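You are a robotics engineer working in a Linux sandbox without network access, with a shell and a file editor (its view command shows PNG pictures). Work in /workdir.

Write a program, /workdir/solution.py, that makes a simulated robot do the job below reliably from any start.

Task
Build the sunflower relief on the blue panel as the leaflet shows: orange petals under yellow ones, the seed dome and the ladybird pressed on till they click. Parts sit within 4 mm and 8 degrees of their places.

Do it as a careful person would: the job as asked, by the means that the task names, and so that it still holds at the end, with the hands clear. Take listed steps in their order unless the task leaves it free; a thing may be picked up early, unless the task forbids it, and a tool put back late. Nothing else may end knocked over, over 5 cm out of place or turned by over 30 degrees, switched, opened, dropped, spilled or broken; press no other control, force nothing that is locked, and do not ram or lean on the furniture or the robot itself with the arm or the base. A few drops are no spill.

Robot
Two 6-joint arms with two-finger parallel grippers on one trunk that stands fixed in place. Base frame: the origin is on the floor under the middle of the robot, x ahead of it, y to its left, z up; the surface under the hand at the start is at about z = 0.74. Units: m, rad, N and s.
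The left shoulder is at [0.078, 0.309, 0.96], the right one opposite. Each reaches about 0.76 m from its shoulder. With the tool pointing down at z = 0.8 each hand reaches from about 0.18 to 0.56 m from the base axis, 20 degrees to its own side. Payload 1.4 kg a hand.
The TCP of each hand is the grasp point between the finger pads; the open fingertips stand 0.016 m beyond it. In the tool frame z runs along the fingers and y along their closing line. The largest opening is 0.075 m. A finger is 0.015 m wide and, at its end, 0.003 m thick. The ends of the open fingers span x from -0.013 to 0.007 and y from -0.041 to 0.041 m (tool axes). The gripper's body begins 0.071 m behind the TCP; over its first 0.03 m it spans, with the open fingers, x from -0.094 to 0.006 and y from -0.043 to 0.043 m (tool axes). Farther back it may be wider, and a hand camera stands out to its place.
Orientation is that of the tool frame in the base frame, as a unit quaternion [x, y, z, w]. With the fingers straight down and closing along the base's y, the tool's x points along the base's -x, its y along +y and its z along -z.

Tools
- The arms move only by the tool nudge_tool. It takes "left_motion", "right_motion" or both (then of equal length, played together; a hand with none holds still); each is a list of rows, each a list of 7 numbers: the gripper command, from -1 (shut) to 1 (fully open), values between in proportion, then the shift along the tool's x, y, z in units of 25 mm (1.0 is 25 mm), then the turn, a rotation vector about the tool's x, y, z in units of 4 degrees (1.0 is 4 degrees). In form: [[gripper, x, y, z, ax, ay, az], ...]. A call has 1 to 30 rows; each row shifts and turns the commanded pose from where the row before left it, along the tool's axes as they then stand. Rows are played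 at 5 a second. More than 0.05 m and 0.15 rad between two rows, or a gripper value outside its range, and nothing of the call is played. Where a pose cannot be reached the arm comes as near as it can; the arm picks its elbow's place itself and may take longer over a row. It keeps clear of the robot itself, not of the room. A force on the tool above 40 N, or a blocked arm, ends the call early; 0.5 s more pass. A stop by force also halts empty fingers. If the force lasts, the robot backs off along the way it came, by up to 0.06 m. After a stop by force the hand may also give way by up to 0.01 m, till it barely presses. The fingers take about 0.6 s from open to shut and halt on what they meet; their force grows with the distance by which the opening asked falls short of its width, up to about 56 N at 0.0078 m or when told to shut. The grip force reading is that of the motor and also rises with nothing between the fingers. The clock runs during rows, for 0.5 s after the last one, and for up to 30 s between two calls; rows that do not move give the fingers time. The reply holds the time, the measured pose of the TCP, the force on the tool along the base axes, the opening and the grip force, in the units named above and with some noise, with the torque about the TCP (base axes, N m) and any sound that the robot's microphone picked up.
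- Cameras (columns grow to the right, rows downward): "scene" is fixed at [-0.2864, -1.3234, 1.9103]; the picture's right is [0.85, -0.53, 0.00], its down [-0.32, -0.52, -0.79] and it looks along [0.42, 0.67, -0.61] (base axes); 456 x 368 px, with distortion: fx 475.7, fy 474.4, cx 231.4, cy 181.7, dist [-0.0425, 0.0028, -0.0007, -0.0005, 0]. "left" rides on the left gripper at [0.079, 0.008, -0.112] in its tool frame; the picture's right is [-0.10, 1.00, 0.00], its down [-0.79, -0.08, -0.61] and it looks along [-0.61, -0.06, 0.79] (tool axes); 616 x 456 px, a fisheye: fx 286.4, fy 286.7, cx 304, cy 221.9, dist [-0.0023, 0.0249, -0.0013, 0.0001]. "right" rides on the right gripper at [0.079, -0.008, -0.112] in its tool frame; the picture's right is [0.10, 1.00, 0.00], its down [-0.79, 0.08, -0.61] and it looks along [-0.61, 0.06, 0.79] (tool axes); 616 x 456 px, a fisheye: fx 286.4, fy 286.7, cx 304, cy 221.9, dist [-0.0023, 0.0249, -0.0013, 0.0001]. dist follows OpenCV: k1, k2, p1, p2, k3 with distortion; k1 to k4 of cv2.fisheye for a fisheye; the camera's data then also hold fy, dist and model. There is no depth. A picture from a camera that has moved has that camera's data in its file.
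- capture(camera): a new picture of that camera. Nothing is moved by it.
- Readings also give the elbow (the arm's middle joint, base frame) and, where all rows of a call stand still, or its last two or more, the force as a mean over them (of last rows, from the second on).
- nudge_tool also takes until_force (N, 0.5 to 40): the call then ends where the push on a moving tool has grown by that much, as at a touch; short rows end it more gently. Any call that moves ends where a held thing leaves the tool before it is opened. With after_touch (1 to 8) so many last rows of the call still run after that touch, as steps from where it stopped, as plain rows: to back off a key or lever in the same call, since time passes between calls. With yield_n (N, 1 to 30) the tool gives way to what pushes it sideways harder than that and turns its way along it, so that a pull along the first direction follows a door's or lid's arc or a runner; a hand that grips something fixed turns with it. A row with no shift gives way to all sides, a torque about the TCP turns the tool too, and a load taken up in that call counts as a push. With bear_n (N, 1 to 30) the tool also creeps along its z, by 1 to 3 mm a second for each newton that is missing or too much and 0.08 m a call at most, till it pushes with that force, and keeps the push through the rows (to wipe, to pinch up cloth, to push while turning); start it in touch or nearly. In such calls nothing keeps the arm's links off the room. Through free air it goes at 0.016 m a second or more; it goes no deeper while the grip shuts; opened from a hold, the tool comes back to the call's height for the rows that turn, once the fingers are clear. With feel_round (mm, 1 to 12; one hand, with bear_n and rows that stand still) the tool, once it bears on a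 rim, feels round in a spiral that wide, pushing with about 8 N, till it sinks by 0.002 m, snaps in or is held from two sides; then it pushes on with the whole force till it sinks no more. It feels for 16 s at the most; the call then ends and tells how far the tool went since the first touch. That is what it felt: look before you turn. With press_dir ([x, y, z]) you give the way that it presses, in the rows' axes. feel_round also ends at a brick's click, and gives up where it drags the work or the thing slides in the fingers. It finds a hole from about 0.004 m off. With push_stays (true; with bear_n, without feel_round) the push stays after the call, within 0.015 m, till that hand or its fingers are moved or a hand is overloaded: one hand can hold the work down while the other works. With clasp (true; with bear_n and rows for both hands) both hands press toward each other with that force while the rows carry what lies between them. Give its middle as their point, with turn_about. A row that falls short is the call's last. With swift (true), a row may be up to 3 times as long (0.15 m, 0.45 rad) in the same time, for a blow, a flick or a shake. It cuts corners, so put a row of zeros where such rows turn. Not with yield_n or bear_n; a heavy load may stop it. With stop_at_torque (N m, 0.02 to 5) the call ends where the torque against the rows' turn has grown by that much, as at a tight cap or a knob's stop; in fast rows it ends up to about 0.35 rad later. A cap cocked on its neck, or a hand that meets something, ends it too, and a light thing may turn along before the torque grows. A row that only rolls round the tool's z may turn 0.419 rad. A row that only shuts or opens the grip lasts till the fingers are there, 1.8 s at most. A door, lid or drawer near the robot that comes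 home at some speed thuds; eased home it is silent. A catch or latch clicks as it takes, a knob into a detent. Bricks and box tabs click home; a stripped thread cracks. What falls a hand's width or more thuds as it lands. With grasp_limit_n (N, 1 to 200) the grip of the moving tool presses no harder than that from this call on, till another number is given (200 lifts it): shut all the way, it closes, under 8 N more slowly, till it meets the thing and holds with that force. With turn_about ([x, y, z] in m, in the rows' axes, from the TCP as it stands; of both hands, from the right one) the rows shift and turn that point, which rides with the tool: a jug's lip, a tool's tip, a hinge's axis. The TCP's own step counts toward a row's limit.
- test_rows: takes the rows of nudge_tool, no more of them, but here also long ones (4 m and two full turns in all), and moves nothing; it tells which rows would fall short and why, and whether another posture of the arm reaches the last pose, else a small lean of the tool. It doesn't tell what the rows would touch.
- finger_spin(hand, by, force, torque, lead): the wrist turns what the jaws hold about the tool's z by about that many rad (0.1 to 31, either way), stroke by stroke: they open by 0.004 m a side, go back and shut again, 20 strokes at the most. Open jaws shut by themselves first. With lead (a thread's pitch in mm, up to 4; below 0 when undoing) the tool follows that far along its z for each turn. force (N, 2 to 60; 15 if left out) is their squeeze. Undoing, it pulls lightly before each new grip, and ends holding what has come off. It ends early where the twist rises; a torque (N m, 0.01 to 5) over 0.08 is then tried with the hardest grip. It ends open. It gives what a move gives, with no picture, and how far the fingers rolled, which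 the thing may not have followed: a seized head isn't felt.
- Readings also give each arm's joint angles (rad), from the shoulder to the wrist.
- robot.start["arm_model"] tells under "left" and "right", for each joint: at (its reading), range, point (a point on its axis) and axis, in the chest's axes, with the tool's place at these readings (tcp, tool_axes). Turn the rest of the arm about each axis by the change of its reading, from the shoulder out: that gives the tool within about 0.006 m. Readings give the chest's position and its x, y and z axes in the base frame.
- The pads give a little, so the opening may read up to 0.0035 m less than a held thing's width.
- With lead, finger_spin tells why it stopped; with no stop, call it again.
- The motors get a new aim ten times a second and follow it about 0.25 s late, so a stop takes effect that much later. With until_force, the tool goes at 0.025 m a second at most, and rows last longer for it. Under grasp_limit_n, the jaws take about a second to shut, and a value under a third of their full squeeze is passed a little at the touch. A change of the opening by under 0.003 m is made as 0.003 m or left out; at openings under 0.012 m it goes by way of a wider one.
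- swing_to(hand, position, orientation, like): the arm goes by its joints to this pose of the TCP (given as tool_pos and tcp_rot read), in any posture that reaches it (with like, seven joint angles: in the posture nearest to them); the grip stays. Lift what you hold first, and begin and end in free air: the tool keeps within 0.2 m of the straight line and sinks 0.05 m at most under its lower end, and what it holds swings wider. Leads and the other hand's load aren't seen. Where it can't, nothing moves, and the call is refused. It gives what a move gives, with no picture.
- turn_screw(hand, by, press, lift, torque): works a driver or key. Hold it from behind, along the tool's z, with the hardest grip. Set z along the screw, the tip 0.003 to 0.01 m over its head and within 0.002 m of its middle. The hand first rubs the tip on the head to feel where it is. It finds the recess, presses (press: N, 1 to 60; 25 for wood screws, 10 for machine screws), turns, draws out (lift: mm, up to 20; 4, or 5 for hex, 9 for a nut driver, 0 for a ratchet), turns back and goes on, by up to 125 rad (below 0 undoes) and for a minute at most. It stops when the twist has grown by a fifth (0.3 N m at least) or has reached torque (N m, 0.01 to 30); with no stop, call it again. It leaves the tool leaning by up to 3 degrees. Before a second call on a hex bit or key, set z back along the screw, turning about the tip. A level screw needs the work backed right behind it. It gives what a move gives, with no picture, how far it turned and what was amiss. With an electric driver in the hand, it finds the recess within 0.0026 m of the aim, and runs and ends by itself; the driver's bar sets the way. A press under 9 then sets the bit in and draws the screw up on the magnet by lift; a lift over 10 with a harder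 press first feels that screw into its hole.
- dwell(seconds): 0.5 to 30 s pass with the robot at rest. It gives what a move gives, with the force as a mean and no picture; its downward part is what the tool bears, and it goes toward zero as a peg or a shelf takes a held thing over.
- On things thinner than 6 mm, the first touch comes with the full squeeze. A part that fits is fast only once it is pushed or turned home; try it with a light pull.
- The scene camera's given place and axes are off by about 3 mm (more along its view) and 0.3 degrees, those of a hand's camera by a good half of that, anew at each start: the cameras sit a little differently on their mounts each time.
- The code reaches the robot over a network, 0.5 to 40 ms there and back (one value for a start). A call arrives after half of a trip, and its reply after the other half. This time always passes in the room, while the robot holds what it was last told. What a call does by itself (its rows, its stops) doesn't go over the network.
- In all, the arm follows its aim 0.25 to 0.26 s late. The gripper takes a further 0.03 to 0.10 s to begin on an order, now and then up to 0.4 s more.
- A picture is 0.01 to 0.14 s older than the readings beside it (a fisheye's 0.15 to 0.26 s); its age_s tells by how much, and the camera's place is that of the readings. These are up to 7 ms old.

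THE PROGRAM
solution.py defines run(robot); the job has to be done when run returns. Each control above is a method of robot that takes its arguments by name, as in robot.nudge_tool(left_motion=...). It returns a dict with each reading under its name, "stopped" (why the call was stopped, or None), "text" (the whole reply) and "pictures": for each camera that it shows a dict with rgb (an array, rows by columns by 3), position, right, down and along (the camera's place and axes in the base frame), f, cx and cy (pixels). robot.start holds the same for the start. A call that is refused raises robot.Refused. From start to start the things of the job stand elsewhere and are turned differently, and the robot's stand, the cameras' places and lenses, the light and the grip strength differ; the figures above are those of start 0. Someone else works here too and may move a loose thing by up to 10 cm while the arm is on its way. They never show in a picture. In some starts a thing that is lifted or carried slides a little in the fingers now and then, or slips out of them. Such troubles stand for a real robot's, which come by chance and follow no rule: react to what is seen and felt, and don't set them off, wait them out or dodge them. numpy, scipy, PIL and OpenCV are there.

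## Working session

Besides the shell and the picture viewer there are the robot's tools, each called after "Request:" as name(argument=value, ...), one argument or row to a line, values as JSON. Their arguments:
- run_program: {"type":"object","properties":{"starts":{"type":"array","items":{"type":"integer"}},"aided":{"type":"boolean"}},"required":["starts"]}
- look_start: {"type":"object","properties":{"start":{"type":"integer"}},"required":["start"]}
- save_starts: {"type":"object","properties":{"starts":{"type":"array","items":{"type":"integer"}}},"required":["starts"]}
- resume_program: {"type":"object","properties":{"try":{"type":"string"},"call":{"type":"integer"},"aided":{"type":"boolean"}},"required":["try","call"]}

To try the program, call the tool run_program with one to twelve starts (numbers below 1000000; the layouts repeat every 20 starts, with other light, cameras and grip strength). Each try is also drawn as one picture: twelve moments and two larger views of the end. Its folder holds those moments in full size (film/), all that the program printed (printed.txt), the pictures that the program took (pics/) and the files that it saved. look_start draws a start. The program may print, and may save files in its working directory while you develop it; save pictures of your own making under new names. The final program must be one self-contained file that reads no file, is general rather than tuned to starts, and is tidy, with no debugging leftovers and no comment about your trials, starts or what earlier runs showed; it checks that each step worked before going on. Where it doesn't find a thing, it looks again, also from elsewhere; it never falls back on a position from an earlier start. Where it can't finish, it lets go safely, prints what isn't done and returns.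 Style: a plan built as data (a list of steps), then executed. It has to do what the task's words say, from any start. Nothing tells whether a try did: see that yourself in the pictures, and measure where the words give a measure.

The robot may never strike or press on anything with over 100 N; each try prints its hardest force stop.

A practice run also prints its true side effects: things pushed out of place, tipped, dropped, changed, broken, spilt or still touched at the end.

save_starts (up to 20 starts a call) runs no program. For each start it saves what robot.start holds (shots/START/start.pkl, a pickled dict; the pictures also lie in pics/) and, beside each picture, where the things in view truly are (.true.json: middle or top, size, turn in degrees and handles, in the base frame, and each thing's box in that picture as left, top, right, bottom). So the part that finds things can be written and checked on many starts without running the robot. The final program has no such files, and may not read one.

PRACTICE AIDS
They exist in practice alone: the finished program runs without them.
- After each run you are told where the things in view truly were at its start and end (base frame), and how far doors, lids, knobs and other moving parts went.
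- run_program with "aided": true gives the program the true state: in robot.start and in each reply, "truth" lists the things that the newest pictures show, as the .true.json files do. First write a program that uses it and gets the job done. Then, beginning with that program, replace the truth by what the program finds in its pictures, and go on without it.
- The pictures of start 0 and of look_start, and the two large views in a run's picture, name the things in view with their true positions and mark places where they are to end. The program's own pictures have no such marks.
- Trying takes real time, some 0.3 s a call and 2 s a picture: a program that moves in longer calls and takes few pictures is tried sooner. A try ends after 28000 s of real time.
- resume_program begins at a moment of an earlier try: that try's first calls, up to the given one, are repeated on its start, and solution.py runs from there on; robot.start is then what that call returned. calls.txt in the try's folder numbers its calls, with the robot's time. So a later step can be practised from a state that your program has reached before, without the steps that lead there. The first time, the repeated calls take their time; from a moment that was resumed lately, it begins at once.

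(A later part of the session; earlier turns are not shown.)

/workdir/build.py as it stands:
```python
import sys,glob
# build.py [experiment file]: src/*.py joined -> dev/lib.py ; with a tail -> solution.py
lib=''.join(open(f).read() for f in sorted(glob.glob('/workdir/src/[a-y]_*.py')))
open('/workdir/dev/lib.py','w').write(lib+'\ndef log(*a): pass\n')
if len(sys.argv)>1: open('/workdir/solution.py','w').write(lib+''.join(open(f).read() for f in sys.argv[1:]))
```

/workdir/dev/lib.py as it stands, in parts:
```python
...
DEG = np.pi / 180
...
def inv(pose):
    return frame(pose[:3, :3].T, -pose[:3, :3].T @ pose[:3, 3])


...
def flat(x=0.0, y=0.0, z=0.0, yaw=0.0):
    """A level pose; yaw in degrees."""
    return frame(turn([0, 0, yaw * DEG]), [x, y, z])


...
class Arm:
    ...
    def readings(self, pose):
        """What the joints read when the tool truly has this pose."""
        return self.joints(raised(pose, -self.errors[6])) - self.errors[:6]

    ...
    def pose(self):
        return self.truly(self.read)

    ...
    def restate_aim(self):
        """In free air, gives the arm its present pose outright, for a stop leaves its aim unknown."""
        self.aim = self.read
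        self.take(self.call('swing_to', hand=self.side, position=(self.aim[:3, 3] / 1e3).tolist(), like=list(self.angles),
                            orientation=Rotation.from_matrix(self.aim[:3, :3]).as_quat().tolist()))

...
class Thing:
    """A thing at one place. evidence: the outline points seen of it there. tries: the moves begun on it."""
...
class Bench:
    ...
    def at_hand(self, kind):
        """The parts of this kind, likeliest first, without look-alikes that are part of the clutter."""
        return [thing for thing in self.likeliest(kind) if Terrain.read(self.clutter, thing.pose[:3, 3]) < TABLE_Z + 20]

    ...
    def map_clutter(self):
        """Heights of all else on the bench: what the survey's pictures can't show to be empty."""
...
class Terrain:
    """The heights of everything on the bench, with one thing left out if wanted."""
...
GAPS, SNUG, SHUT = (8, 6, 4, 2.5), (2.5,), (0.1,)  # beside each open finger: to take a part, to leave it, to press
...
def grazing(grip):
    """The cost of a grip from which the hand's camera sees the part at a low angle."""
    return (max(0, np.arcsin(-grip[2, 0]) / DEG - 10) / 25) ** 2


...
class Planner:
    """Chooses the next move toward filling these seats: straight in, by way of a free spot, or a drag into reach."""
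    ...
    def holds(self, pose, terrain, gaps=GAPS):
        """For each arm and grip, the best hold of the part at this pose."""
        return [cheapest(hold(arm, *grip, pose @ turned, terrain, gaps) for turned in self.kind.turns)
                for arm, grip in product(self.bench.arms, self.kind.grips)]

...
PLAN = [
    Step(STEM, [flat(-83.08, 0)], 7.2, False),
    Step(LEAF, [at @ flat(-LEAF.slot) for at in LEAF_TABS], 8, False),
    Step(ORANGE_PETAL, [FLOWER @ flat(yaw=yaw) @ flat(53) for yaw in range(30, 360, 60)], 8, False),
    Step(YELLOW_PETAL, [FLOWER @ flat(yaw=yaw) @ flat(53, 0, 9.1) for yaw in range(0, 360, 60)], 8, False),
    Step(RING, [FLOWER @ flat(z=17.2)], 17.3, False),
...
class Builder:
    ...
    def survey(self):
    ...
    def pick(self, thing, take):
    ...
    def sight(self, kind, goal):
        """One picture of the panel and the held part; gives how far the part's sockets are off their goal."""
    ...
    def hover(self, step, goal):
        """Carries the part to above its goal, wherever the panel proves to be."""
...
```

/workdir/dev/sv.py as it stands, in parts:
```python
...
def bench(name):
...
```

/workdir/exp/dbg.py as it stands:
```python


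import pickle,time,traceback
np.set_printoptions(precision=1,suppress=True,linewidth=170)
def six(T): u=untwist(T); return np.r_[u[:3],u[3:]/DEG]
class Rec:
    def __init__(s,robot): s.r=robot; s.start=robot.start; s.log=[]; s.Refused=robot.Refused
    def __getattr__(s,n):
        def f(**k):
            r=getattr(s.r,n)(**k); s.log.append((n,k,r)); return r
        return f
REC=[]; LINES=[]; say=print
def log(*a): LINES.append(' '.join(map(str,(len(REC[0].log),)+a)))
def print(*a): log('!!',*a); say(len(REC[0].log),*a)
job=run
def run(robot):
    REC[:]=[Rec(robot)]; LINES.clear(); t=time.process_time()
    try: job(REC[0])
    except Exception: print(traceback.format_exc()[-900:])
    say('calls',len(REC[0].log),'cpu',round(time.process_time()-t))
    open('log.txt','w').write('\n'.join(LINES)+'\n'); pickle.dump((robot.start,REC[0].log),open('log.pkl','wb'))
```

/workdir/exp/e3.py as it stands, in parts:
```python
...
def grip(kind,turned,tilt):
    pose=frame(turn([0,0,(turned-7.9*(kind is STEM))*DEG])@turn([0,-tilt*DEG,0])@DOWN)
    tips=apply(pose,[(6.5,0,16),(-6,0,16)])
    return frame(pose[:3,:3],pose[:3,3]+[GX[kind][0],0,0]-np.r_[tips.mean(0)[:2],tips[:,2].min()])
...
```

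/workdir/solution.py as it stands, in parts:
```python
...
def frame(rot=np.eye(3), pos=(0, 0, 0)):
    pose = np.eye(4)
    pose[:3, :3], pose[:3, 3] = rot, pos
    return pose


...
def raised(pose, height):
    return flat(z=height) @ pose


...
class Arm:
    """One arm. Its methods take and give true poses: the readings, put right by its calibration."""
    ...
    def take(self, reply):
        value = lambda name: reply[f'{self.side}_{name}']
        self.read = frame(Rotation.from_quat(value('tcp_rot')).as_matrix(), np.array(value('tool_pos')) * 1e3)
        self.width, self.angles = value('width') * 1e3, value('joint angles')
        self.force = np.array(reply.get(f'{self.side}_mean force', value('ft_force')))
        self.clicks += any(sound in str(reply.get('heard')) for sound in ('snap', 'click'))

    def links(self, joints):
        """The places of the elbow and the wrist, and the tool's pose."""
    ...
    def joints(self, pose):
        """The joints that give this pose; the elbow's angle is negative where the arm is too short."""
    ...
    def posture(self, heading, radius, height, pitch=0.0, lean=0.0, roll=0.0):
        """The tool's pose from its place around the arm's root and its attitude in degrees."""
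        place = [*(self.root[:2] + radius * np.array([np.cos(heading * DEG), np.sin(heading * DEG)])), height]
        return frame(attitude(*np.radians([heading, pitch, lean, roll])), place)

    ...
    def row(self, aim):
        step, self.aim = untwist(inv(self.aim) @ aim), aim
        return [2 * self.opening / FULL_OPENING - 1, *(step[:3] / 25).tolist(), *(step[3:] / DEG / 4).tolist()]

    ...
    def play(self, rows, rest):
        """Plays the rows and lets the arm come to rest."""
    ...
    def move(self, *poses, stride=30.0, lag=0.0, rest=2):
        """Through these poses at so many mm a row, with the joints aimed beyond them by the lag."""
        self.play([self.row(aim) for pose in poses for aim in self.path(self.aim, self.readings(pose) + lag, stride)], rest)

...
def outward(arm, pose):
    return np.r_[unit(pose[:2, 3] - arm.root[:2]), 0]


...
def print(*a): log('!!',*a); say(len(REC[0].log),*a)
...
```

```bash
cd /workdir && grep -l feel_round exp/* src_old/* runs/*/solution.py; cat > exp/e5.py <<'E'

def log(*a): pass
np.set_printoptions(precision=1,suppress=True,linewidth=170)
def run(robot):
    arm=Arm(robot,'left'); rng=np.random.default_rng(0)
    arm.move(arm.posture(-45,300,950))
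    for r,pitch in ((400,0),(540,20),(575,30)):
        P=arm.posture(-42,r,815,pitch); arm.move(raised(P,40),P); q=arm.joints(P); o=outward(arm,P); B=np.c_[o,np.cross([0,0,1],o),[0,0,1]]
        print('r',r,q.round(2))
        def go(qs,rest): arm.play([arm.row(arm.links(x)[2]) for x in qs],rest)
        up=arm.joints(raised(P,10))-q
        side=np.array([.014,0,0,0,.02,.02])
        for name,delta,n,dith in (('v2',up*.6,2,0),('v8',up,8,0),('d4',up+side,4,0),('d10',up+side,10,0),('dither',up+side,0,1)):
            E=[];D=[]
            for k in range(6):
                t=arm.joints(frame(pos=rng.normal(0,1,3))@P); a=arm.joints(arm.aim)
                if dith: qs=[t+delta*.7*(1-i/8)*(-1)**i for i in range(9) for _ in range(2)]
                else: qs=[a+(t+delta-a)*s for s in (.5,1,1)]+[t+delta*(1-i/n) for i in range(1,n+1)]
                go(qs,2); E.append((arm.aim-arm.read)[:3,3]@B)
                if k<2: b=arm.read; arm.take(robot.dwell(seconds=1)); D.append((arm.read-b)[:3,3]@B)
            print(' ',name,'mean',np.mean(E,0),'sd',np.std(E,0),'creep',abs(np.array(D)).max(0),np.array(E)[:,2])
    arm.move(raised(P,60))
E
python build.py exp/e5.py
```

```text
(no output)
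```

Request:
run_program(
  starts=[2,7],
  aided=true,
)

```text
start 2: the program crashed; ended at 3 s after 2 calls; force stops 0; side effects: none; picture: runs/015_start2/film.png
truly, at the start (base frame, m): blue relief panel middle [0.466, -0.124, 0.763], turned -91.0 degrees; orange petal middle [0.326, 0.024, 0.745], turned 6.0 degrees; orange petal middle [0.478, 0.165, 0.744], turned -88.0 degrees; orange petal middle [0.539, 0.171, 0.744], turned 92.0 degrees; orange petal middle [0.718, 0.151, 0.744], turned 135.0 degrees; orange petal middle [0.596, 0.09, 0.745], turned -169.0 degrees; orange petal middle [0.345, 0.297, 0.744], turned -20.0 degrees; yellow petal middle [0.32, 0.083, 0.744], turned 177.0 degrees; yellow petal middle [0.321, 0.212, 0.745], turned -166.0 degrees; yellow petal middle [0.426, 0.064, 0.745], turned -10.0 degrees; yellow petal middle [0.369, 0.147, 0.744], turned 4.0 degrees; yellow petal middle [0.528, 0.034, 0.745], turned 0.0 degrees; yellow petal middle [0.535, 0.277, 0.744], turned 24.0 degrees; green leaf middle [0.368, -0.32, 0.744], turned -14.0 degrees; green leaf middle [0.311, -0.406, 0.744], turned 178.0 degrees; flower stem middle [0.583, -0.418, 0.744], turned 93.0 degrees
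truly, at the end (base frame, m): blue relief panel middle [0.466, -0.124, 0.763], turned -91.0 degrees; orange petal middle [0.326, 0.024, 0.745], turned 6.0 degrees; orange petal middle [0.478, 0.165, 0.744], turned -88.0 degrees; orange petal middle [0.539, 0.171, 0.744], turned 92.0 degrees; orange petal middle [0.718, 0.151, 0.744], turned 135.0 degrees; orange petal middle [0.596, 0.09, 0.745], turned -169.0 degrees; orange petal middle [0.345, 0.297, 0.744], turned -20.0 degrees; yellow petal middle [0.32, 0.083, 0.744], turned 177.0 degrees; yellow petal middle [0.321, 0.212, 0.745], turned -166.0 degrees; yellow petal middle [0.426, 0.064, 0.745], turned -10.0 degrees; yellow petal middle [0.369, 0.147, 0.744], turned 4.0 degrees; yellow petal middle [0.528, 0.034, 0.745], turned 0.0 degrees; yellow petal middle [0.535, 0.277, 0.744], turned 24.0 degrees; green leaf middle [0.368, -0.32, 0.744], turned -14.0 degrees; green leaf middle [0.311, -0.406, 0.744], turned 178.0 degrees; flower stem middle [0.583, -0.418, 0.744], turned 93.0 degrees
Traceback (most recent call last):
  File "solution.py", line 1591, in run
    arm.move(arm.posture(-45,300,950))
    ~~~~~~~~^^^^^^^^^^^^^^^^^^^^^^^^^^
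  File "solution.py", line 746, in move
    self.play([self.row(aim) for pose in poses for aim in self.path(self.aim, self.readings(pose) + lag, stride)], rest)
    ~~~~~~~~~^^^^^^^^^^^^^^^^^^^^^^^^^^^^^^^^^^^^^^^^^^^^^^^^^^^^^^^^^^^^^^^^^^^^^^^^^^^^^^^^^^^^^^^^^^^^^^^^^^^^^^^^^^^
  File "solution.py", line 742, in play
    raise Trouble(f'the {self.side} arm stopped: {reply["stopped"] or "out of reach"}')
<run_path>.Trouble: the left arm stopped: out of reach

start 7: the program ran to its end; ended at 333 s after 125 calls; force stops 0; side effects: none; picture: runs/015_start7/film.png
truly, at the start (base frame, m): blue relief panel middle [0.405, -0.125, 0.763], turned -90.0 degrees; orange petal middle [0.263, 0.033, 0.745], turned -2.0 degrees; orange petal middle [0.429, 0.101, 0.744], turned -163.0 degrees; orange petal middle [0.372, 0.328, 0.744], turned 96.0 degrees; orange petal middle [0.273, 0.171, 0.744], turned -41.0 degrees; orange petal middle [0.666, 0.139, 0.744], turned 167.0 degrees; orange petal middle [0.52, 0.276, 0.744], turned 100.0 degrees; yellow petal middle [0.322, 0.083, 0.745], turned 176.0 degrees; yellow petal middle [0.258, 0.273, 0.744], turned 59.0 degrees; yellow petal middle [0.416, 0.028, 0.745], turned -9.0 degrees; yellow petal middle [0.5, 0.18, 0.744], turned 20.0 degrees; yellow petal middle [0.53, 0.1, 0.744], turned 173.0 degrees; yellow petal middle [0.625, 0.25, 0.744], turned -115.0 degrees; green leaf middle [0.266, -0.376, 0.744], turned -5.0 degrees; green leaf middle [0.572, -0.394, 0.744], turned 101.0 degrees; flower stem middle [0.296, -0.29, 0.744], turned -87.0 degrees
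truly, at the end (base frame, m): blue relief panel middle [0.405, -0.125, 0.763], turned -90.0 degrees; orange petal middle [0.263, 0.033, 0.745], turned -2.0 degrees; orange petal middle [0.429, 0.101, 0.744], turned -163.0 degrees; orange petal middle [0.372, 0.328, 0.744], turned 96.0 degrees; orange petal middle [0.273, 0.171, 0.744], turned -41.0 degrees; orange petal middle [0.666, 0.139, 0.744], turned 167.0 degrees; orange petal middle [0.52, 0.276, 0.744], turned 100.0 degrees; yellow petal middle [0.322, 0.083, 0.745], turned 176.0 degrees; yellow petal middle [0.258, 0.273, 0.744], turned 59.0 degrees; yellow petal middle [0.416, 0.028, 0.745], turned -9.0 degrees; yellow petal middle [0.5, 0.18, 0.744], turned 20.0 degrees; yellow petal middle [0.53, 0.1, 0.744], turned 173.0 degrees; yellow petal middle [0.625, 0.25, 0.744], turned -115.0 degrees; green leaf middle [0.266, -0.376, 0.744], turned -5.0 degrees; green leaf middle [0.572, -0.394, 0.744], turned 101.0 degrees; flower stem middle [0.296, -0.29, 0.744], turned -87.0 degrees
r 400 [-0.7  0.8  1.1  1.   0.  -0. ]
  v2 mean [-0.8  0.7 -2.7] sd [0.6 0.5 0.8] creep [0.  0.  0.1] [-3.5 -3.8 -3.1 -2.8 -1.5 -1.7]
  v8 mean [-0.7  0.3 -2.9] sd [0.5 0.4 1. ] creep [0.1 0.1 0.1] [-2.8 -4.1 -3.5 -0.9 -2.5 -3.3]
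  d4 mean [-0.4 -1.6 -2. ] sd [0.6 0.3 1.4] creep [0.1 0.1 0. ] [-1.7 -2.3  0.4 -1.  -3.9 -3.3]
  d10 mean [ 0.3 -0.9 -1.3] sd [1.1 0.5 1.2] creep [0.  0.  0.1] [-2.7 -2.3 -0.1 -1.  -2.4  0.5]
  dither mean [0.9 1.  0.8] sd [0.4 0.4 0.5] creep [0. 0. 0.] [1.2 0.5 0.2 1.6 0.5 0.6]
r 540 [-0.7  1.1  0.7  0.8 -0.   0. ]
  v2 mean [ 0.2  0.  -1. ] sd [1.  0.2 2.8] creep [0.1 0.1 0. ] [-3.1 -1.5 -3.1  3.3 -3.7  2.2]
  v8 mean [-0.1  0.5 -1.1] sd [0.9 0.5 1.6] creep [0.1 0.1 0. ] [ 0.8 -2.6 -1.8 -0.7 -3.2  1. ]
  d4 mean [-0.3 -1.2  0.4] sd [1.  0.4 2.6] creep [0.1 0.  0.1] [ 2.1 -1.1  2.2 -0.8  3.8 -4. ]
  d10 mean [-0.5 -0.9 -0.6] sd [0.7 0.5 1.7] creep [0.1 0.1 0.1] [-3.4 -1.5  0.8  0.1 -1.6  1.8]
  dither mean [-1.3  2.2 -1.8] sd [0.6 0.3 1.8] creep [0. 0. 0.] [-2.9 -0.9 -4.4  0.4 -2.9  0.2]
r 575 [-0.7  1.   0.8  0.6  0.   0. ]
  v2 mean [-2.   2.1 -4. ] sd [0.3 0.5 1.5] creep [0.1 0.  0.2] [-5.7 -5.6 -1.  -3.7 -3.9 -3.9]
  v8 mean [-1.7  2.4 -2.2] sd [0.7 0.4 2.6] creep [0.  0.  0.1] [ 0.2 -5.9 -4.9  0.9 -0.4 -2.9]
  d4 mean [-3.   0.7 -3.2] sd [0.4 0.2 1.7] creep [0.1 0.1 0.1] [-4.2 -3.9 -2.4 -6.1 -1.1 -1.6]
  d10 mean [-2.8 -0.6 -1.7] sd [0.4 0.9 1.5] creep [0.1 0.1 0.5] [-4.1 -3.   0.7 -1.2 -0.9 -1.3]
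  dither mean [-2.1  0.7  3.1] sd [0.6 0.3 0.6] creep [0.  0.  0.1] [3.1 3.2 2.3 3.  4.3 2.7]
```

```bash
cd /workdir && cat > exp/e6.py <<'E'

def job(robot):
    b=Builder(robot); b.survey(); bench=b.bench; bench.map_clutter(); step=PLAN[2]; kind=step.kind; rng=np.random.default_rng(1)
    seats=[Thing(kind,p) for p in step.seats]; P=Planner(bench,kind,seats); opts=[]
    for th in bench.at_hand(kind):
        takes=P.holds(th.pose,Terrain(bench,but=th))
        for seat in seats:
            for way,(t,l) in enumerate(zip(takes,P.holds(bench.panel.pose@seat.pose,P.terrain,SNUG))):
                if t.cost<1 and l.cost<1 and grazing(l.grip)<.7: opts.append((abs(l.arm.readings(l.pose@l.grip)[2]-.9),th,t,seat,l))
    _,th,take,seat,leave=min(opts,key=lambda o:o[0]); arm=take.arm; goal=seat.pose; peg=8
    say('arm',arm.side,'elbow',arm.readings(leave.pose@leave.grip)[2],'tilt',np.arcsin(-leave.grip[2,0])/DEG,'at',leave.pose[:2,3])
    b.pick(th,take); b.hover(step,goal); R={}
    tool=lambda h,x=0,y=0,yaw=0: b.panel@goal@flat(x,y,h,yaw)@b.held.grip
    def spiral(radius,n,turns=2.5):
        a=np.arange(1,n+1)/n; return radius*a[:,None]*np.c_[1.3*np.cos(a*turns*2*np.pi),np.sin(a*turns*2*np.pi)]
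    for trial in range(24):
        name=('deep','tap','roll','feel')[trial%4]
        if trial%4==0: a=rng.uniform(0,6.28); off=np.array([2*np.cos(a),1.3*np.sign(np.sin(a))])
        arm.move(tool(peg+19),tool(peg+13),stride=6); b.sight(kind,goal); lag=arm.lag
        for _ in range(2):
            arm.move(tool(peg+11,*off),tool(peg+5,*off),stride=5,lag=lag); m=b.sight(kind,goal)[0]; lag=(lag+arm.lag)/2
        lag=arm.lag; deep=peg-8; out=[]
        arm.move(tool(deep if name!='feel' else peg-1,*off),stride=2.5,lag=lag,rest=3)
        for k in range(3):
            m=b.sight(kind,goal)[0]; out.append(m.round(1))
            if m[2]<peg-2.2 or k==2: break
            if name=='deep': arm.move(*[tool(deep,*(off+s)) for s in spiral((4,6)[k],26)],tool(deep,*off),lag=lag,rest=3)
            if name=='tap': arm.move(*[tool(deep+3-4*(-1)**(i//2),*(off+s)) for i,s in enumerate(spiral((3,4.5)[k],52))],tool(deep,*off),lag=lag,rest=3)
            if name=='roll': arm.move(*[tool(deep,*(off+s*[1,.5]),yaw=-s[1]*1.2) for s in spiral((3,4.5)[k],26)],tool(deep,*off),lag=lag,rest=3)
            if name=='feel':
                r=robot.nudge_tool(**{arm.side+'_motion':[arm.row(arm.aim)]*3},bear_n=5,feel_round=4,press_dir=(arm.aim[:3,:3].T@[0,0,-1]).tolist()); arm.take(r); arm.aim=arm.read
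                log('feel',[l for l in r['text'].split('\n') if not l.startswith(('left_','right_','chest'))])
        R.setdefault(name,[]).append(len(out)-1 if m[2]<peg-2.2 else 9)
        log('TRIAL',name,off,*out,'pivot',six(take.grip@inv(b.held.grip))[4].round(1))
        p=arm.pose; arm.move(raised(p,12),raised(p,28),stride=6)
        if name=='feel': arm.restate_aim()
        if trial%4==3: say(R)
E
python build.py exp/dbg.py exp/e6.py
```

```text
(no output)
```

Request:
run_program(
  starts=[2,0,14],
  aided=true,
)

```text
start 2: the program ran to its end; ended at 440 s after 250 calls; force stops 0; side effects: sf orange1 is still touched; picture: runs/016_start2/film.png
truly, at the start (base frame, m): blue relief panel middle [0.466, -0.124, 0.763], turned -91.0 degrees; orange petal middle [0.326, 0.024, 0.745], turned 6.0 degrees; orange petal middle [0.478, 0.165, 0.744], turned -88.0 degrees; orange petal middle [0.539, 0.171, 0.744], turned 92.0 degrees; orange petal middle [0.718, 0.151, 0.744], turned 135.0 degrees; orange petal middle [0.596, 0.09, 0.745], turned -169.0 degrees; orange petal middle [0.345, 0.297, 0.744], turned -20.0 degrees; yellow petal middle [0.32, 0.083, 0.744], turned 177.0 degrees; yellow petal middle [0.321, 0.212, 0.745], turned -166.0 degrees; yellow petal middle [0.426, 0.064, 0.745], turned -10.0 degrees; yellow petal middle [0.369, 0.147, 0.744], turned 4.0 degrees; yellow petal middle [0.528, 0.034, 0.745], turned 0.0 degrees; yellow petal middle [0.535, 0.277, 0.744], turned 24.0 degrees; green leaf middle [0.368, -0.32, 0.744], turned -14.0 degrees; green leaf middle [0.311, -0.406, 0.744], turned 178.0 degrees; flower stem middle [0.583, -0.418, 0.744], turned 93.0 degrees
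truly, at the end (base frame, m): blue relief panel middle [0.411, -0.12, 0.763], turned -91.0 degrees; orange petal middle [0.465, -0.177, 0.787], turned -90.0 degrees; orange petal middle [0.478, 0.165, 0.744], turned -88.0 degrees; orange petal middle [0.718, 0.151, 0.744], turned 135.0 degrees; orange petal middle [0.596, 0.09, 0.745], turned -169.0 degrees; orange petal middle [0.345, 0.297, 0.744], turned -20.0 degrees; yellow petal middle [0.32, 0.083, 0.744], turned 177.0 degrees; yellow petal middle [0.321, 0.212, 0.745], turned -166.0 degrees; yellow petal middle [0.426, 0.064, 0.745], turned -10.0 degrees; yellow petal middle [0.369, 0.147, 0.744], turned 4.0 degrees; yellow petal middle [0.528, 0.034, 0.745], turned 0.0 degrees; yellow petal middle [0.535, 0.277, 0.744], turned 24.0 degrees; green leaf middle [0.368, -0.32, 0.744], turned -14.0 degrees; green leaf middle [0.311, -0.406, 0.744], turned 178.0 degrees; flower stem middle [0.583, -0.418, 0.744], turned 93.0 degrees; seed ring middle [0.484, -0.31, 0.744], turned -125.0 degrees
arm right elbow 0.8933475827987805 tilt 20.0 at [ 511.5 -174.6]
{'deep': [9], 'tap': [1], 'roll': [9], 'feel': [1]}
{'deep': [9, 0], 'tap': [1, 0], 'roll': [9, 0], 'feel': [1, 1]}
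{'deep': [9, 0, 0], 'tap': [1, 0, 2], 'roll': [9, 0, 0], 'feel': [1, 1, 1]}
{'deep': [9, 0, 0, 0], 'tap': [1, 0, 2, 0], 'roll': [9, 0, 0, 0], 'feel': [1, 1, 1, 1]}
250 Traceback (most recent call last):
  File "solution.py", line 1603, in run
    try: job(REC[0])
         ~~~^^^^^^^^
  File "solution.py", line 1625, in job
    arm.move(tool(peg+19),tool(peg+13),stride=6); b.sight(kind,goal); lag=arm.lag
    ~~~~~~~~^^^^^^^^^^^^^^^^^^^^^^^^^^^^^^^^^^^^
  File "solution.py", line 746, in move
    self.play([self.row(aim) for pose in poses for aim in self.path(self.aim, self.readings(pose) + lag, stride)], rest)
    ~~~~~~~~~^^^^^^^^^^^^^^^^^^^^^^^^^^^^^^^^^^^^^^^^^^^^^^^^^^^^^^^^^^^^^^^^^^^^^^^^^^^^^^^^^^^^^^^^^^^^^^^^^^^^^^^^^^^
  File "solution.py", line 742, in play
    raise Trouble(f'the {self.side} arm stopped: {reply["stopped"] or "out of reach"}')
<run_path>.Trouble: the right arm stopped: out of reach

calls 250 cpu 22

start 0: the program ran to its end; ended at 222 s after 122 calls; force stops 0; side effects: sf orange4 is still touched; picture: runs/016_start0/film.png
truly, at the start (base frame, m): blue relief panel middle [0.495, -0.189, 0.763], turned -93.0 degrees; orange petal middle [0.571, -0.015, 0.744], turned -85.0 degrees; orange petal middle [0.681, 0.234, 0.744], turned -175.0 degrees; orange petal middle [0.562, 0.208, 0.744], turned -59.0 degrees; orange petal middle [0.371, 0.104, 0.745], turned 8.0 degrees; orange petal middle [0.67, 0.022, 0.744], turned 17.0 degrees; orange petal middle [0.758, 0.113, 0.744], turned -81.0 degrees; yellow petal middle [0.37, 0.037, 0.745], turned 159.0 degrees; yellow petal middle [0.379, 0.194, 0.744], turned 105.0 degrees; yellow petal middle [0.467, 0.017, 0.744], turned -119.0 degrees; yellow petal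 middle [0.498, 0.102, 0.745], turned 17.0 degrees; yellow petal middle [0.467, 0.22, 0.744], turned -159.0 degrees; green leaf middle [0.364, -0.4, 0.744], turned -18.0 degrees; green leaf middle [0.419, -0.52, 0.744], turned 102.0 degrees; flower stem middle [0.54, -0.346, 0.744], turned -86.0 degrees; seed ring middle [0.659, -0.501, 0.744], turned 119.0 degrees
truly, at the end (base frame, m): blue relief panel middle [0.495, -0.189, 0.763], turned -93.0 degrees; orange petal middle [0.571, -0.015, 0.744], turned -85.0 degrees; orange petal middle [0.542, -0.251, 0.775], turned -91.0 degrees; orange petal middle [0.67, 0.022, 0.744], turned 17.0 degrees; orange petal middle [0.758, 0.113, 0.744], turned -81.0 degrees; yellow petal middle [0.37, 0.037, 0.745], turned 159.0 degrees; yellow petal middle [0.379, 0.194, 0.744], turned 105.0 degrees; yellow petal middle [0.467, 0.017, 0.744], turned -119.0 degrees; yellow petal middle [0.498, 0.102, 0.745], turned 17.0 degrees; yellow petal middle [0.651, 0.127, 0.744], turned -71.0 degrees; yellow petal middle [0.467, 0.22, 0.744], turned -159.0 degrees; green leaf middle [0.364, -0.4, 0.744], turned -18.0 degrees; green leaf middle [0.419, -0.52, 0.744], turned 102.0 degrees; flower stem middle [0.54, -0.346, 0.744], turned -86.0 degrees; seed ring middle [0.659, -0.501, 0.744], turned 119.0 degrees; seed dome middle [0.551, -0.485, 0.748], turned -70.0 degrees
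arm right elbow 0.8668367142311899 tilt 20.0 at [ 533.  -243.5]
{'deep': [1], 'tap': [9], 'roll': [1], 'feel': [1]}
122 Traceback (most recent call last):
  File "solution.py", line 1603, in run
    try: job(REC[0])
         ~~~^^^^^^^^
  File "solution.py", line 1627, in job
    arm.move(tool(peg+11,*off),tool(peg+5,*off),stride=5,lag=lag); m=b.sight(kind,goal)[0]; lag=(lag+arm.lag)/2
    ~~~~~~~~^^^^^^^^^^^^^^^^^^^^^^^^^^^^^^^^^^^^^^^^^^^^^^^^^^^^^
  File "solution.py", line 746, in move
    self.play([self.row(aim) for pose in poses for aim in self.path(self.aim, self.readings(pose) + lag, stride)], rest)
    ~~~~~~~~~^^^^^^^^^^^^^^^^^^^^^^^^^^^^^^^^^^^^^^^^^^^^^^^^^^^^^^^^^^^^^^^^^^^^^^^^^^^^^^^^^^^^^^^^^^^^^^^^^^^^^^^^^^^
  File "solution.py", line 742, in play
    raise Trouble(f'the {self.side} arm stopped: {reply["stopped"] or "out of reach"}')
<run_path>.Trouble: the right arm stopped: out of reach

calls 122 cpu 16

start 14: the program ran to its end; ended at 455 s after 291 calls; force stops 0; side effects: sf orange5 is still touched; picture: runs/016_start14/film.png
truly, at the start (base frame, m): blue relief panel middle [0.399, -0.269, 0.763], turned -89.0 degrees; orange petal middle [0.318, -0.113, 0.744], turned 11.0 degrees; orange petal middle [0.387, -0.05, 0.745], turned -169.0 degrees; orange petal middle [0.399, 0.131, 0.744], turned -178.0 degrees; orange petal middle [0.282, 0.13, 0.744], turned 41.0 degrees; orange petal middle [0.397, 0.028, 0.744], turned 27.0 degrees; orange petal middle [0.495, -0.044, 0.745], turned 5.0 degrees; yellow petal middle [0.283, -0.057, 0.745], turned 178.0 degrees; yellow petal middle [0.263, 0.022, 0.744], turned 78.0 degrees; yellow petal middle [0.588, -0.094, 0.744], turned 87.0 degrees; yellow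 petal middle [0.671, 0.145, 0.744], turned 28.0 degrees; yellow petal middle [0.507, -0.108, 0.745], turned 6.0 degrees; yellow petal middle [0.491, 0.043, 0.744], turned -82.0 degrees; green leaf middle [0.4, -0.509, 0.744], turned -5.0 degrees; green leaf middle [0.272, -0.572, 0.744], turned -162.0 degrees; flower stem middle [0.308, -0.425, 0.744], turned -100.0 degrees
truly, at the end (base frame, m): blue relief panel middle [0.398, -0.271, 0.763], turned -89.0 degrees; orange petal middle [0.318, -0.113, 0.744], turned 11.0 degrees; orange petal middle [0.387, -0.05, 0.745], turned -169.0 degrees; orange petal middle [0.399, 0.131, 0.744], turned -178.0 degrees; orange petal middle [0.282, 0.13, 0.744], turned 41.0 degrees; orange petal middle [0.491, -0.296, 0.779], turned -29.0 degrees; orange petal middle [0.495, -0.044, 0.745], turned 5.0 degrees; yellow petal middle [0.283, -0.057, 0.745], turned 178.0 degrees; yellow petal middle [0.263, 0.022, 0.744], turned 78.0 degrees; yellow petal middle [0.588, -0.094, 0.744], turned 87.0 degrees; yellow petal middle [0.671, 0.145, 0.744], turned 28.0 degrees; yellow petal middle [0.507, -0.108, 0.745], turned 6.0 degrees; yellow petal middle [0.491, 0.043, 0.744], turned -82.0 degrees; green leaf middle [0.4, -0.509, 0.744], turned -5.0 degrees; green leaf middle [0.272, -0.572, 0.744], turned -162.0 degrees; flower stem middle [0.308, -0.425, 0.744], turned -100.0 degrees
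arm right elbow 1.3012596793254594 tilt 10.0 at [ 484.1 -284.4]
{'deep': [1], 'tap': [0], 'roll': [0], 'feel': [1]}
{'deep': [1, 0], 'tap': [0, 0], 'roll': [0, 0], 'feel': [1, 9]}
{'deep': [1, 0, 1], 'tap': [0, 0, 0], 'roll': [0, 0, 0], 'feel': [1, 9, 1]}
{'deep': [1, 0, 1, 2], 'tap': [0, 0, 0, 0], 'roll': [0, 0, 0, 0], 'feel': [1, 9, 1, 1]}
{'deep': [1, 0, 1, 2, 0], 'tap': [0, 0, 0, 0, 0], 'roll': [0, 0, 0, 0, 0], 'feel': [1, 9, 1, 1, 1]}
{'deep': [1, 0, 1, 2, 0, 1], 'tap': [0, 0, 0, 0, 0, 0], 'roll': [0, 0, 0, 0, 0, 0], 'feel': [1, 9, 1, 1, 1, 1]}
calls 291 cpu 26
```

```bash
cd /workdir; for d in runs/016_*; do echo $d; grep -E 'TRIAL|!!' $d/log.txt | cut -c1-170; done; grep -h feel runs/016_start2/log.txt | grep -v TRIAL | cut -c1-400 | head -8
```

```text
runs/016_start0
55 TRIAL deep [-2.  -1.3] [-0.8 -0.7  6.7] [ 0.5 -0.2 -0.6] pivot -0.3
70 TRIAL tap [-2.  -1.3] [-3.5 -1.   7.9] [-6.   0.2  7.4] [-4.9  1.2  9.1] pivot 11.7
81 TRIAL roll [-2.  -1.3] [-1.5 -0.5  6.2] [-1.1  0.4 -0.4] pivot 10.9
92 TRIAL feel [-2.  -1.3] [-1.7 -0.7  6.1] [-1.1  0.4 -1.5] pivot 10.7
105 TRIAL deep [ 1.9 -1.3] [ 2.3 -0.4  5.9] [1.7 0.2 4.3] pivot 16.1
117 TRIAL tap [ 1.9 -1.3] [-1.1 -2.3  9.6] [0.8 1.5 5.3] pivot 21.2
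122 !! Traceback (most recent call last):
runs/016_start14
55 TRIAL deep [-2.  -1.3] [-0.2 -0.8  6.2] [ 0.7  0.  -0.3] pivot 0.8
64 TRIAL tap [-2.  -1.3] [ 0.4  0.  -0.4] pivot 2.5
73 TRIAL roll [-2.  -1.3] [-0.  -0.1  3.4] pivot 6.9
84 TRIAL feel [-2.  -1.3] [-2.9 -1.2  7.1] [ 0.3  0.2 -2.4] pivot 6.1
94 TRIAL deep [ 1.9 -1.3] [ 2.4 -1.2  3.8] pivot 6.9
103 TRIAL tap [ 1.9 -1.3] [1.6 0.2 3.5] pivot 7.6
112 TRIAL roll [ 1.9 -1.3] [ 1.4 -0.8  3. ] pivot 6.3
125 TRIAL feel [ 1.9 -1.3] [4.1 0.6 8.2] [4.6 1.3 7.3] [4.8 0.9 7. ] pivot 17.6
137 TRIAL deep [1.2 1.3] [1.5 1.4 7.3] [1.3 1.4 5.6] pivot 21.6
146 TRIAL tap [1.2 1.3] [0.3 0.9 4.5] pivot 20.9
155 TRIAL roll [1.2 1.3] [0.5 1.1 5.4] pivot 21.6
166 TRIAL feel [1.2 1.3] [-0.1  1.3  5.8] [ 0.4  0.5 -0.3] pivot 21.3
180 TRIAL deep [ 1.9 -1.3] [4.9 0.7 6.1] [8.8 1.3 6.1] [8.3 0.6 5.4] pivot 22.7
189 TRIAL tap [ 1.9 -1.3] [ 0.9 -0.4  3.6] pivot 22.4
198 TRIAL roll [ 1.9 -1.3] [ 4.4 -0.3  4.8] pivot 25.1
209 TRIAL feel [ 1.9 -1.3] [ 0.8 -1.4  7.2] [ 3.8  0.2 -1.4] pivot 24.9
219 TRIAL deep [-0.8  1.3] [0.7 1.9 5.7] pivot 25.8
228 TRIAL tap [-0.8  1.3] [0.4 1.6 5.4] pivot 25.9
237 TRIAL roll [-0.8  1.3] [2.  2.2 4.7] pivot 26.1
248 TRIAL feel [-0.8  1.3] [-1.6  0.6  6.5] [ 3.8  0.2 -2.6] pivot 26.2
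260 TRIAL deep [-1.8  1.3] [1.2 1.8 6. ] [3.5 1.  3.6] pivot 27.3
269 TRIAL tap [-1.8  1.3] [-0.7  1.5  5.5] pivot 27.3
278 TRIAL roll [-1.8  1.3] [0.4 1.7 5.7] pivot 27.5
289 TRIAL feel [-1.8  1.3] [-2.3  0.8  6.8] [ 4.  -0.  -2.7] pivot 27.0
runs/016_start2
59 TRIAL deep [-2.  -1.3] [-1.1 -0.6  6.6] [-3.3 -0.2  7.1] [-4.   0.9  6.5] pivot 0.5
71 TRIAL tap [-2.  -1.3] [ 0.1 -1.4  5.8] [ 1.7 -0.2 -1. ] pivot 1.3
84 TRIAL roll [-2.  -1.3] [-1.2 -1.2  6.8] [-1.2  1.   6.3] [-1.8  1.2  5.8] pivot 2.9
95 TRIAL feel [-2.  -1.3] [-0.1 -1.5  8.8] [ 1.7  0.6 -1.7] pivot 2.2
105 TRIAL deep [ 1.9 -1.3] [2.  0.2 4.2] pivot 2.7
114 TRIAL tap [ 1.9 -1.3] [ 2.1 -0.1  1.3] pivot 2.9
123 TRIAL roll [ 1.9 -1.3] [ 2.9 -0.5  4.6] pivot 3.7
134 TRIAL feel [ 1.9 -1.3] [ 3.  -2.   6.7] [ 1.5  0.3 -1.7] pivot 2.0
144 TRIAL deep [1.2 1.3] [2.5 0.8 4.7] pivot 2.4
159 TRIAL tap [1.2 1.3] [2.1 2.9 6.1] [-0.6  2.1  6.1] [2.3 0.8 4.1] pivot 8.9
168 TRIAL roll [1.2 1.3] [2.8 1.2 4.4] pivot 8.7
179 TRIAL feel [1.2 1.3] [2.3 0.7 7.3] [ 2.5  0.9 -2. ] pivot 6.8
189 TRIAL deep [ 1.9 -1.3] [ 2.1 -0.1  4.4] pivot 6.9
198 TRIAL tap [ 1.9 -1.3] [2.  0.  4.3] pivot 7.1
207 TRIAL roll [ 1.9 -1.3] [ 1.7 -0.1  4.3] pivot 7.1
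218 TRIAL feel [ 1.9 -1.3] [ 2.4 -1.5  8.1] [ 2.2  0.2 -1.6] pivot 7.0
232 TRIAL deep [-0.8  1.3] [-0.7  1.3  6.7] [0.3 2.  6. ] [ 2.7  0.1 -1.6] pivot 10.4
247 TRIAL tap [-0.8  1.3] [-1.   2.1 12.8] [-3.3  1.6  8.3] [1.  2.7 7.6] pivot 24.8
250 !! Traceback (most recent call last):
94 feel ['time: 179.7', "right joints allow a turn about the tool's z of: [0.0, -4.189]", 'the right tool went since the first touch: [-0.0001, -0.0004, 0.0003]']
133 feel ['time: 241.6', "right joints allow a turn about the tool's z of: [0.0, -4.014]", 'the right tool went since the first touch: [-0.0001, -0.0002, 0.0003]']
178 feel ['time: 327.5', "right joints allow a turn about the tool's z of: [0.0, -4.189]", 'the right tool went since the first touch: [-0.0001, -0.0002, 0.0002]']
217 feel ['time: 374.6', "right joints allow a turn about the tool's z of: [0.0, -4.189]", 'the right tool went since the first touch: [0.002, 0.0, -0.0073]', 'stopped in row 3 (right hand): it sank and bears again, or is held from two sides; the commanded pose is now the measured one']
```

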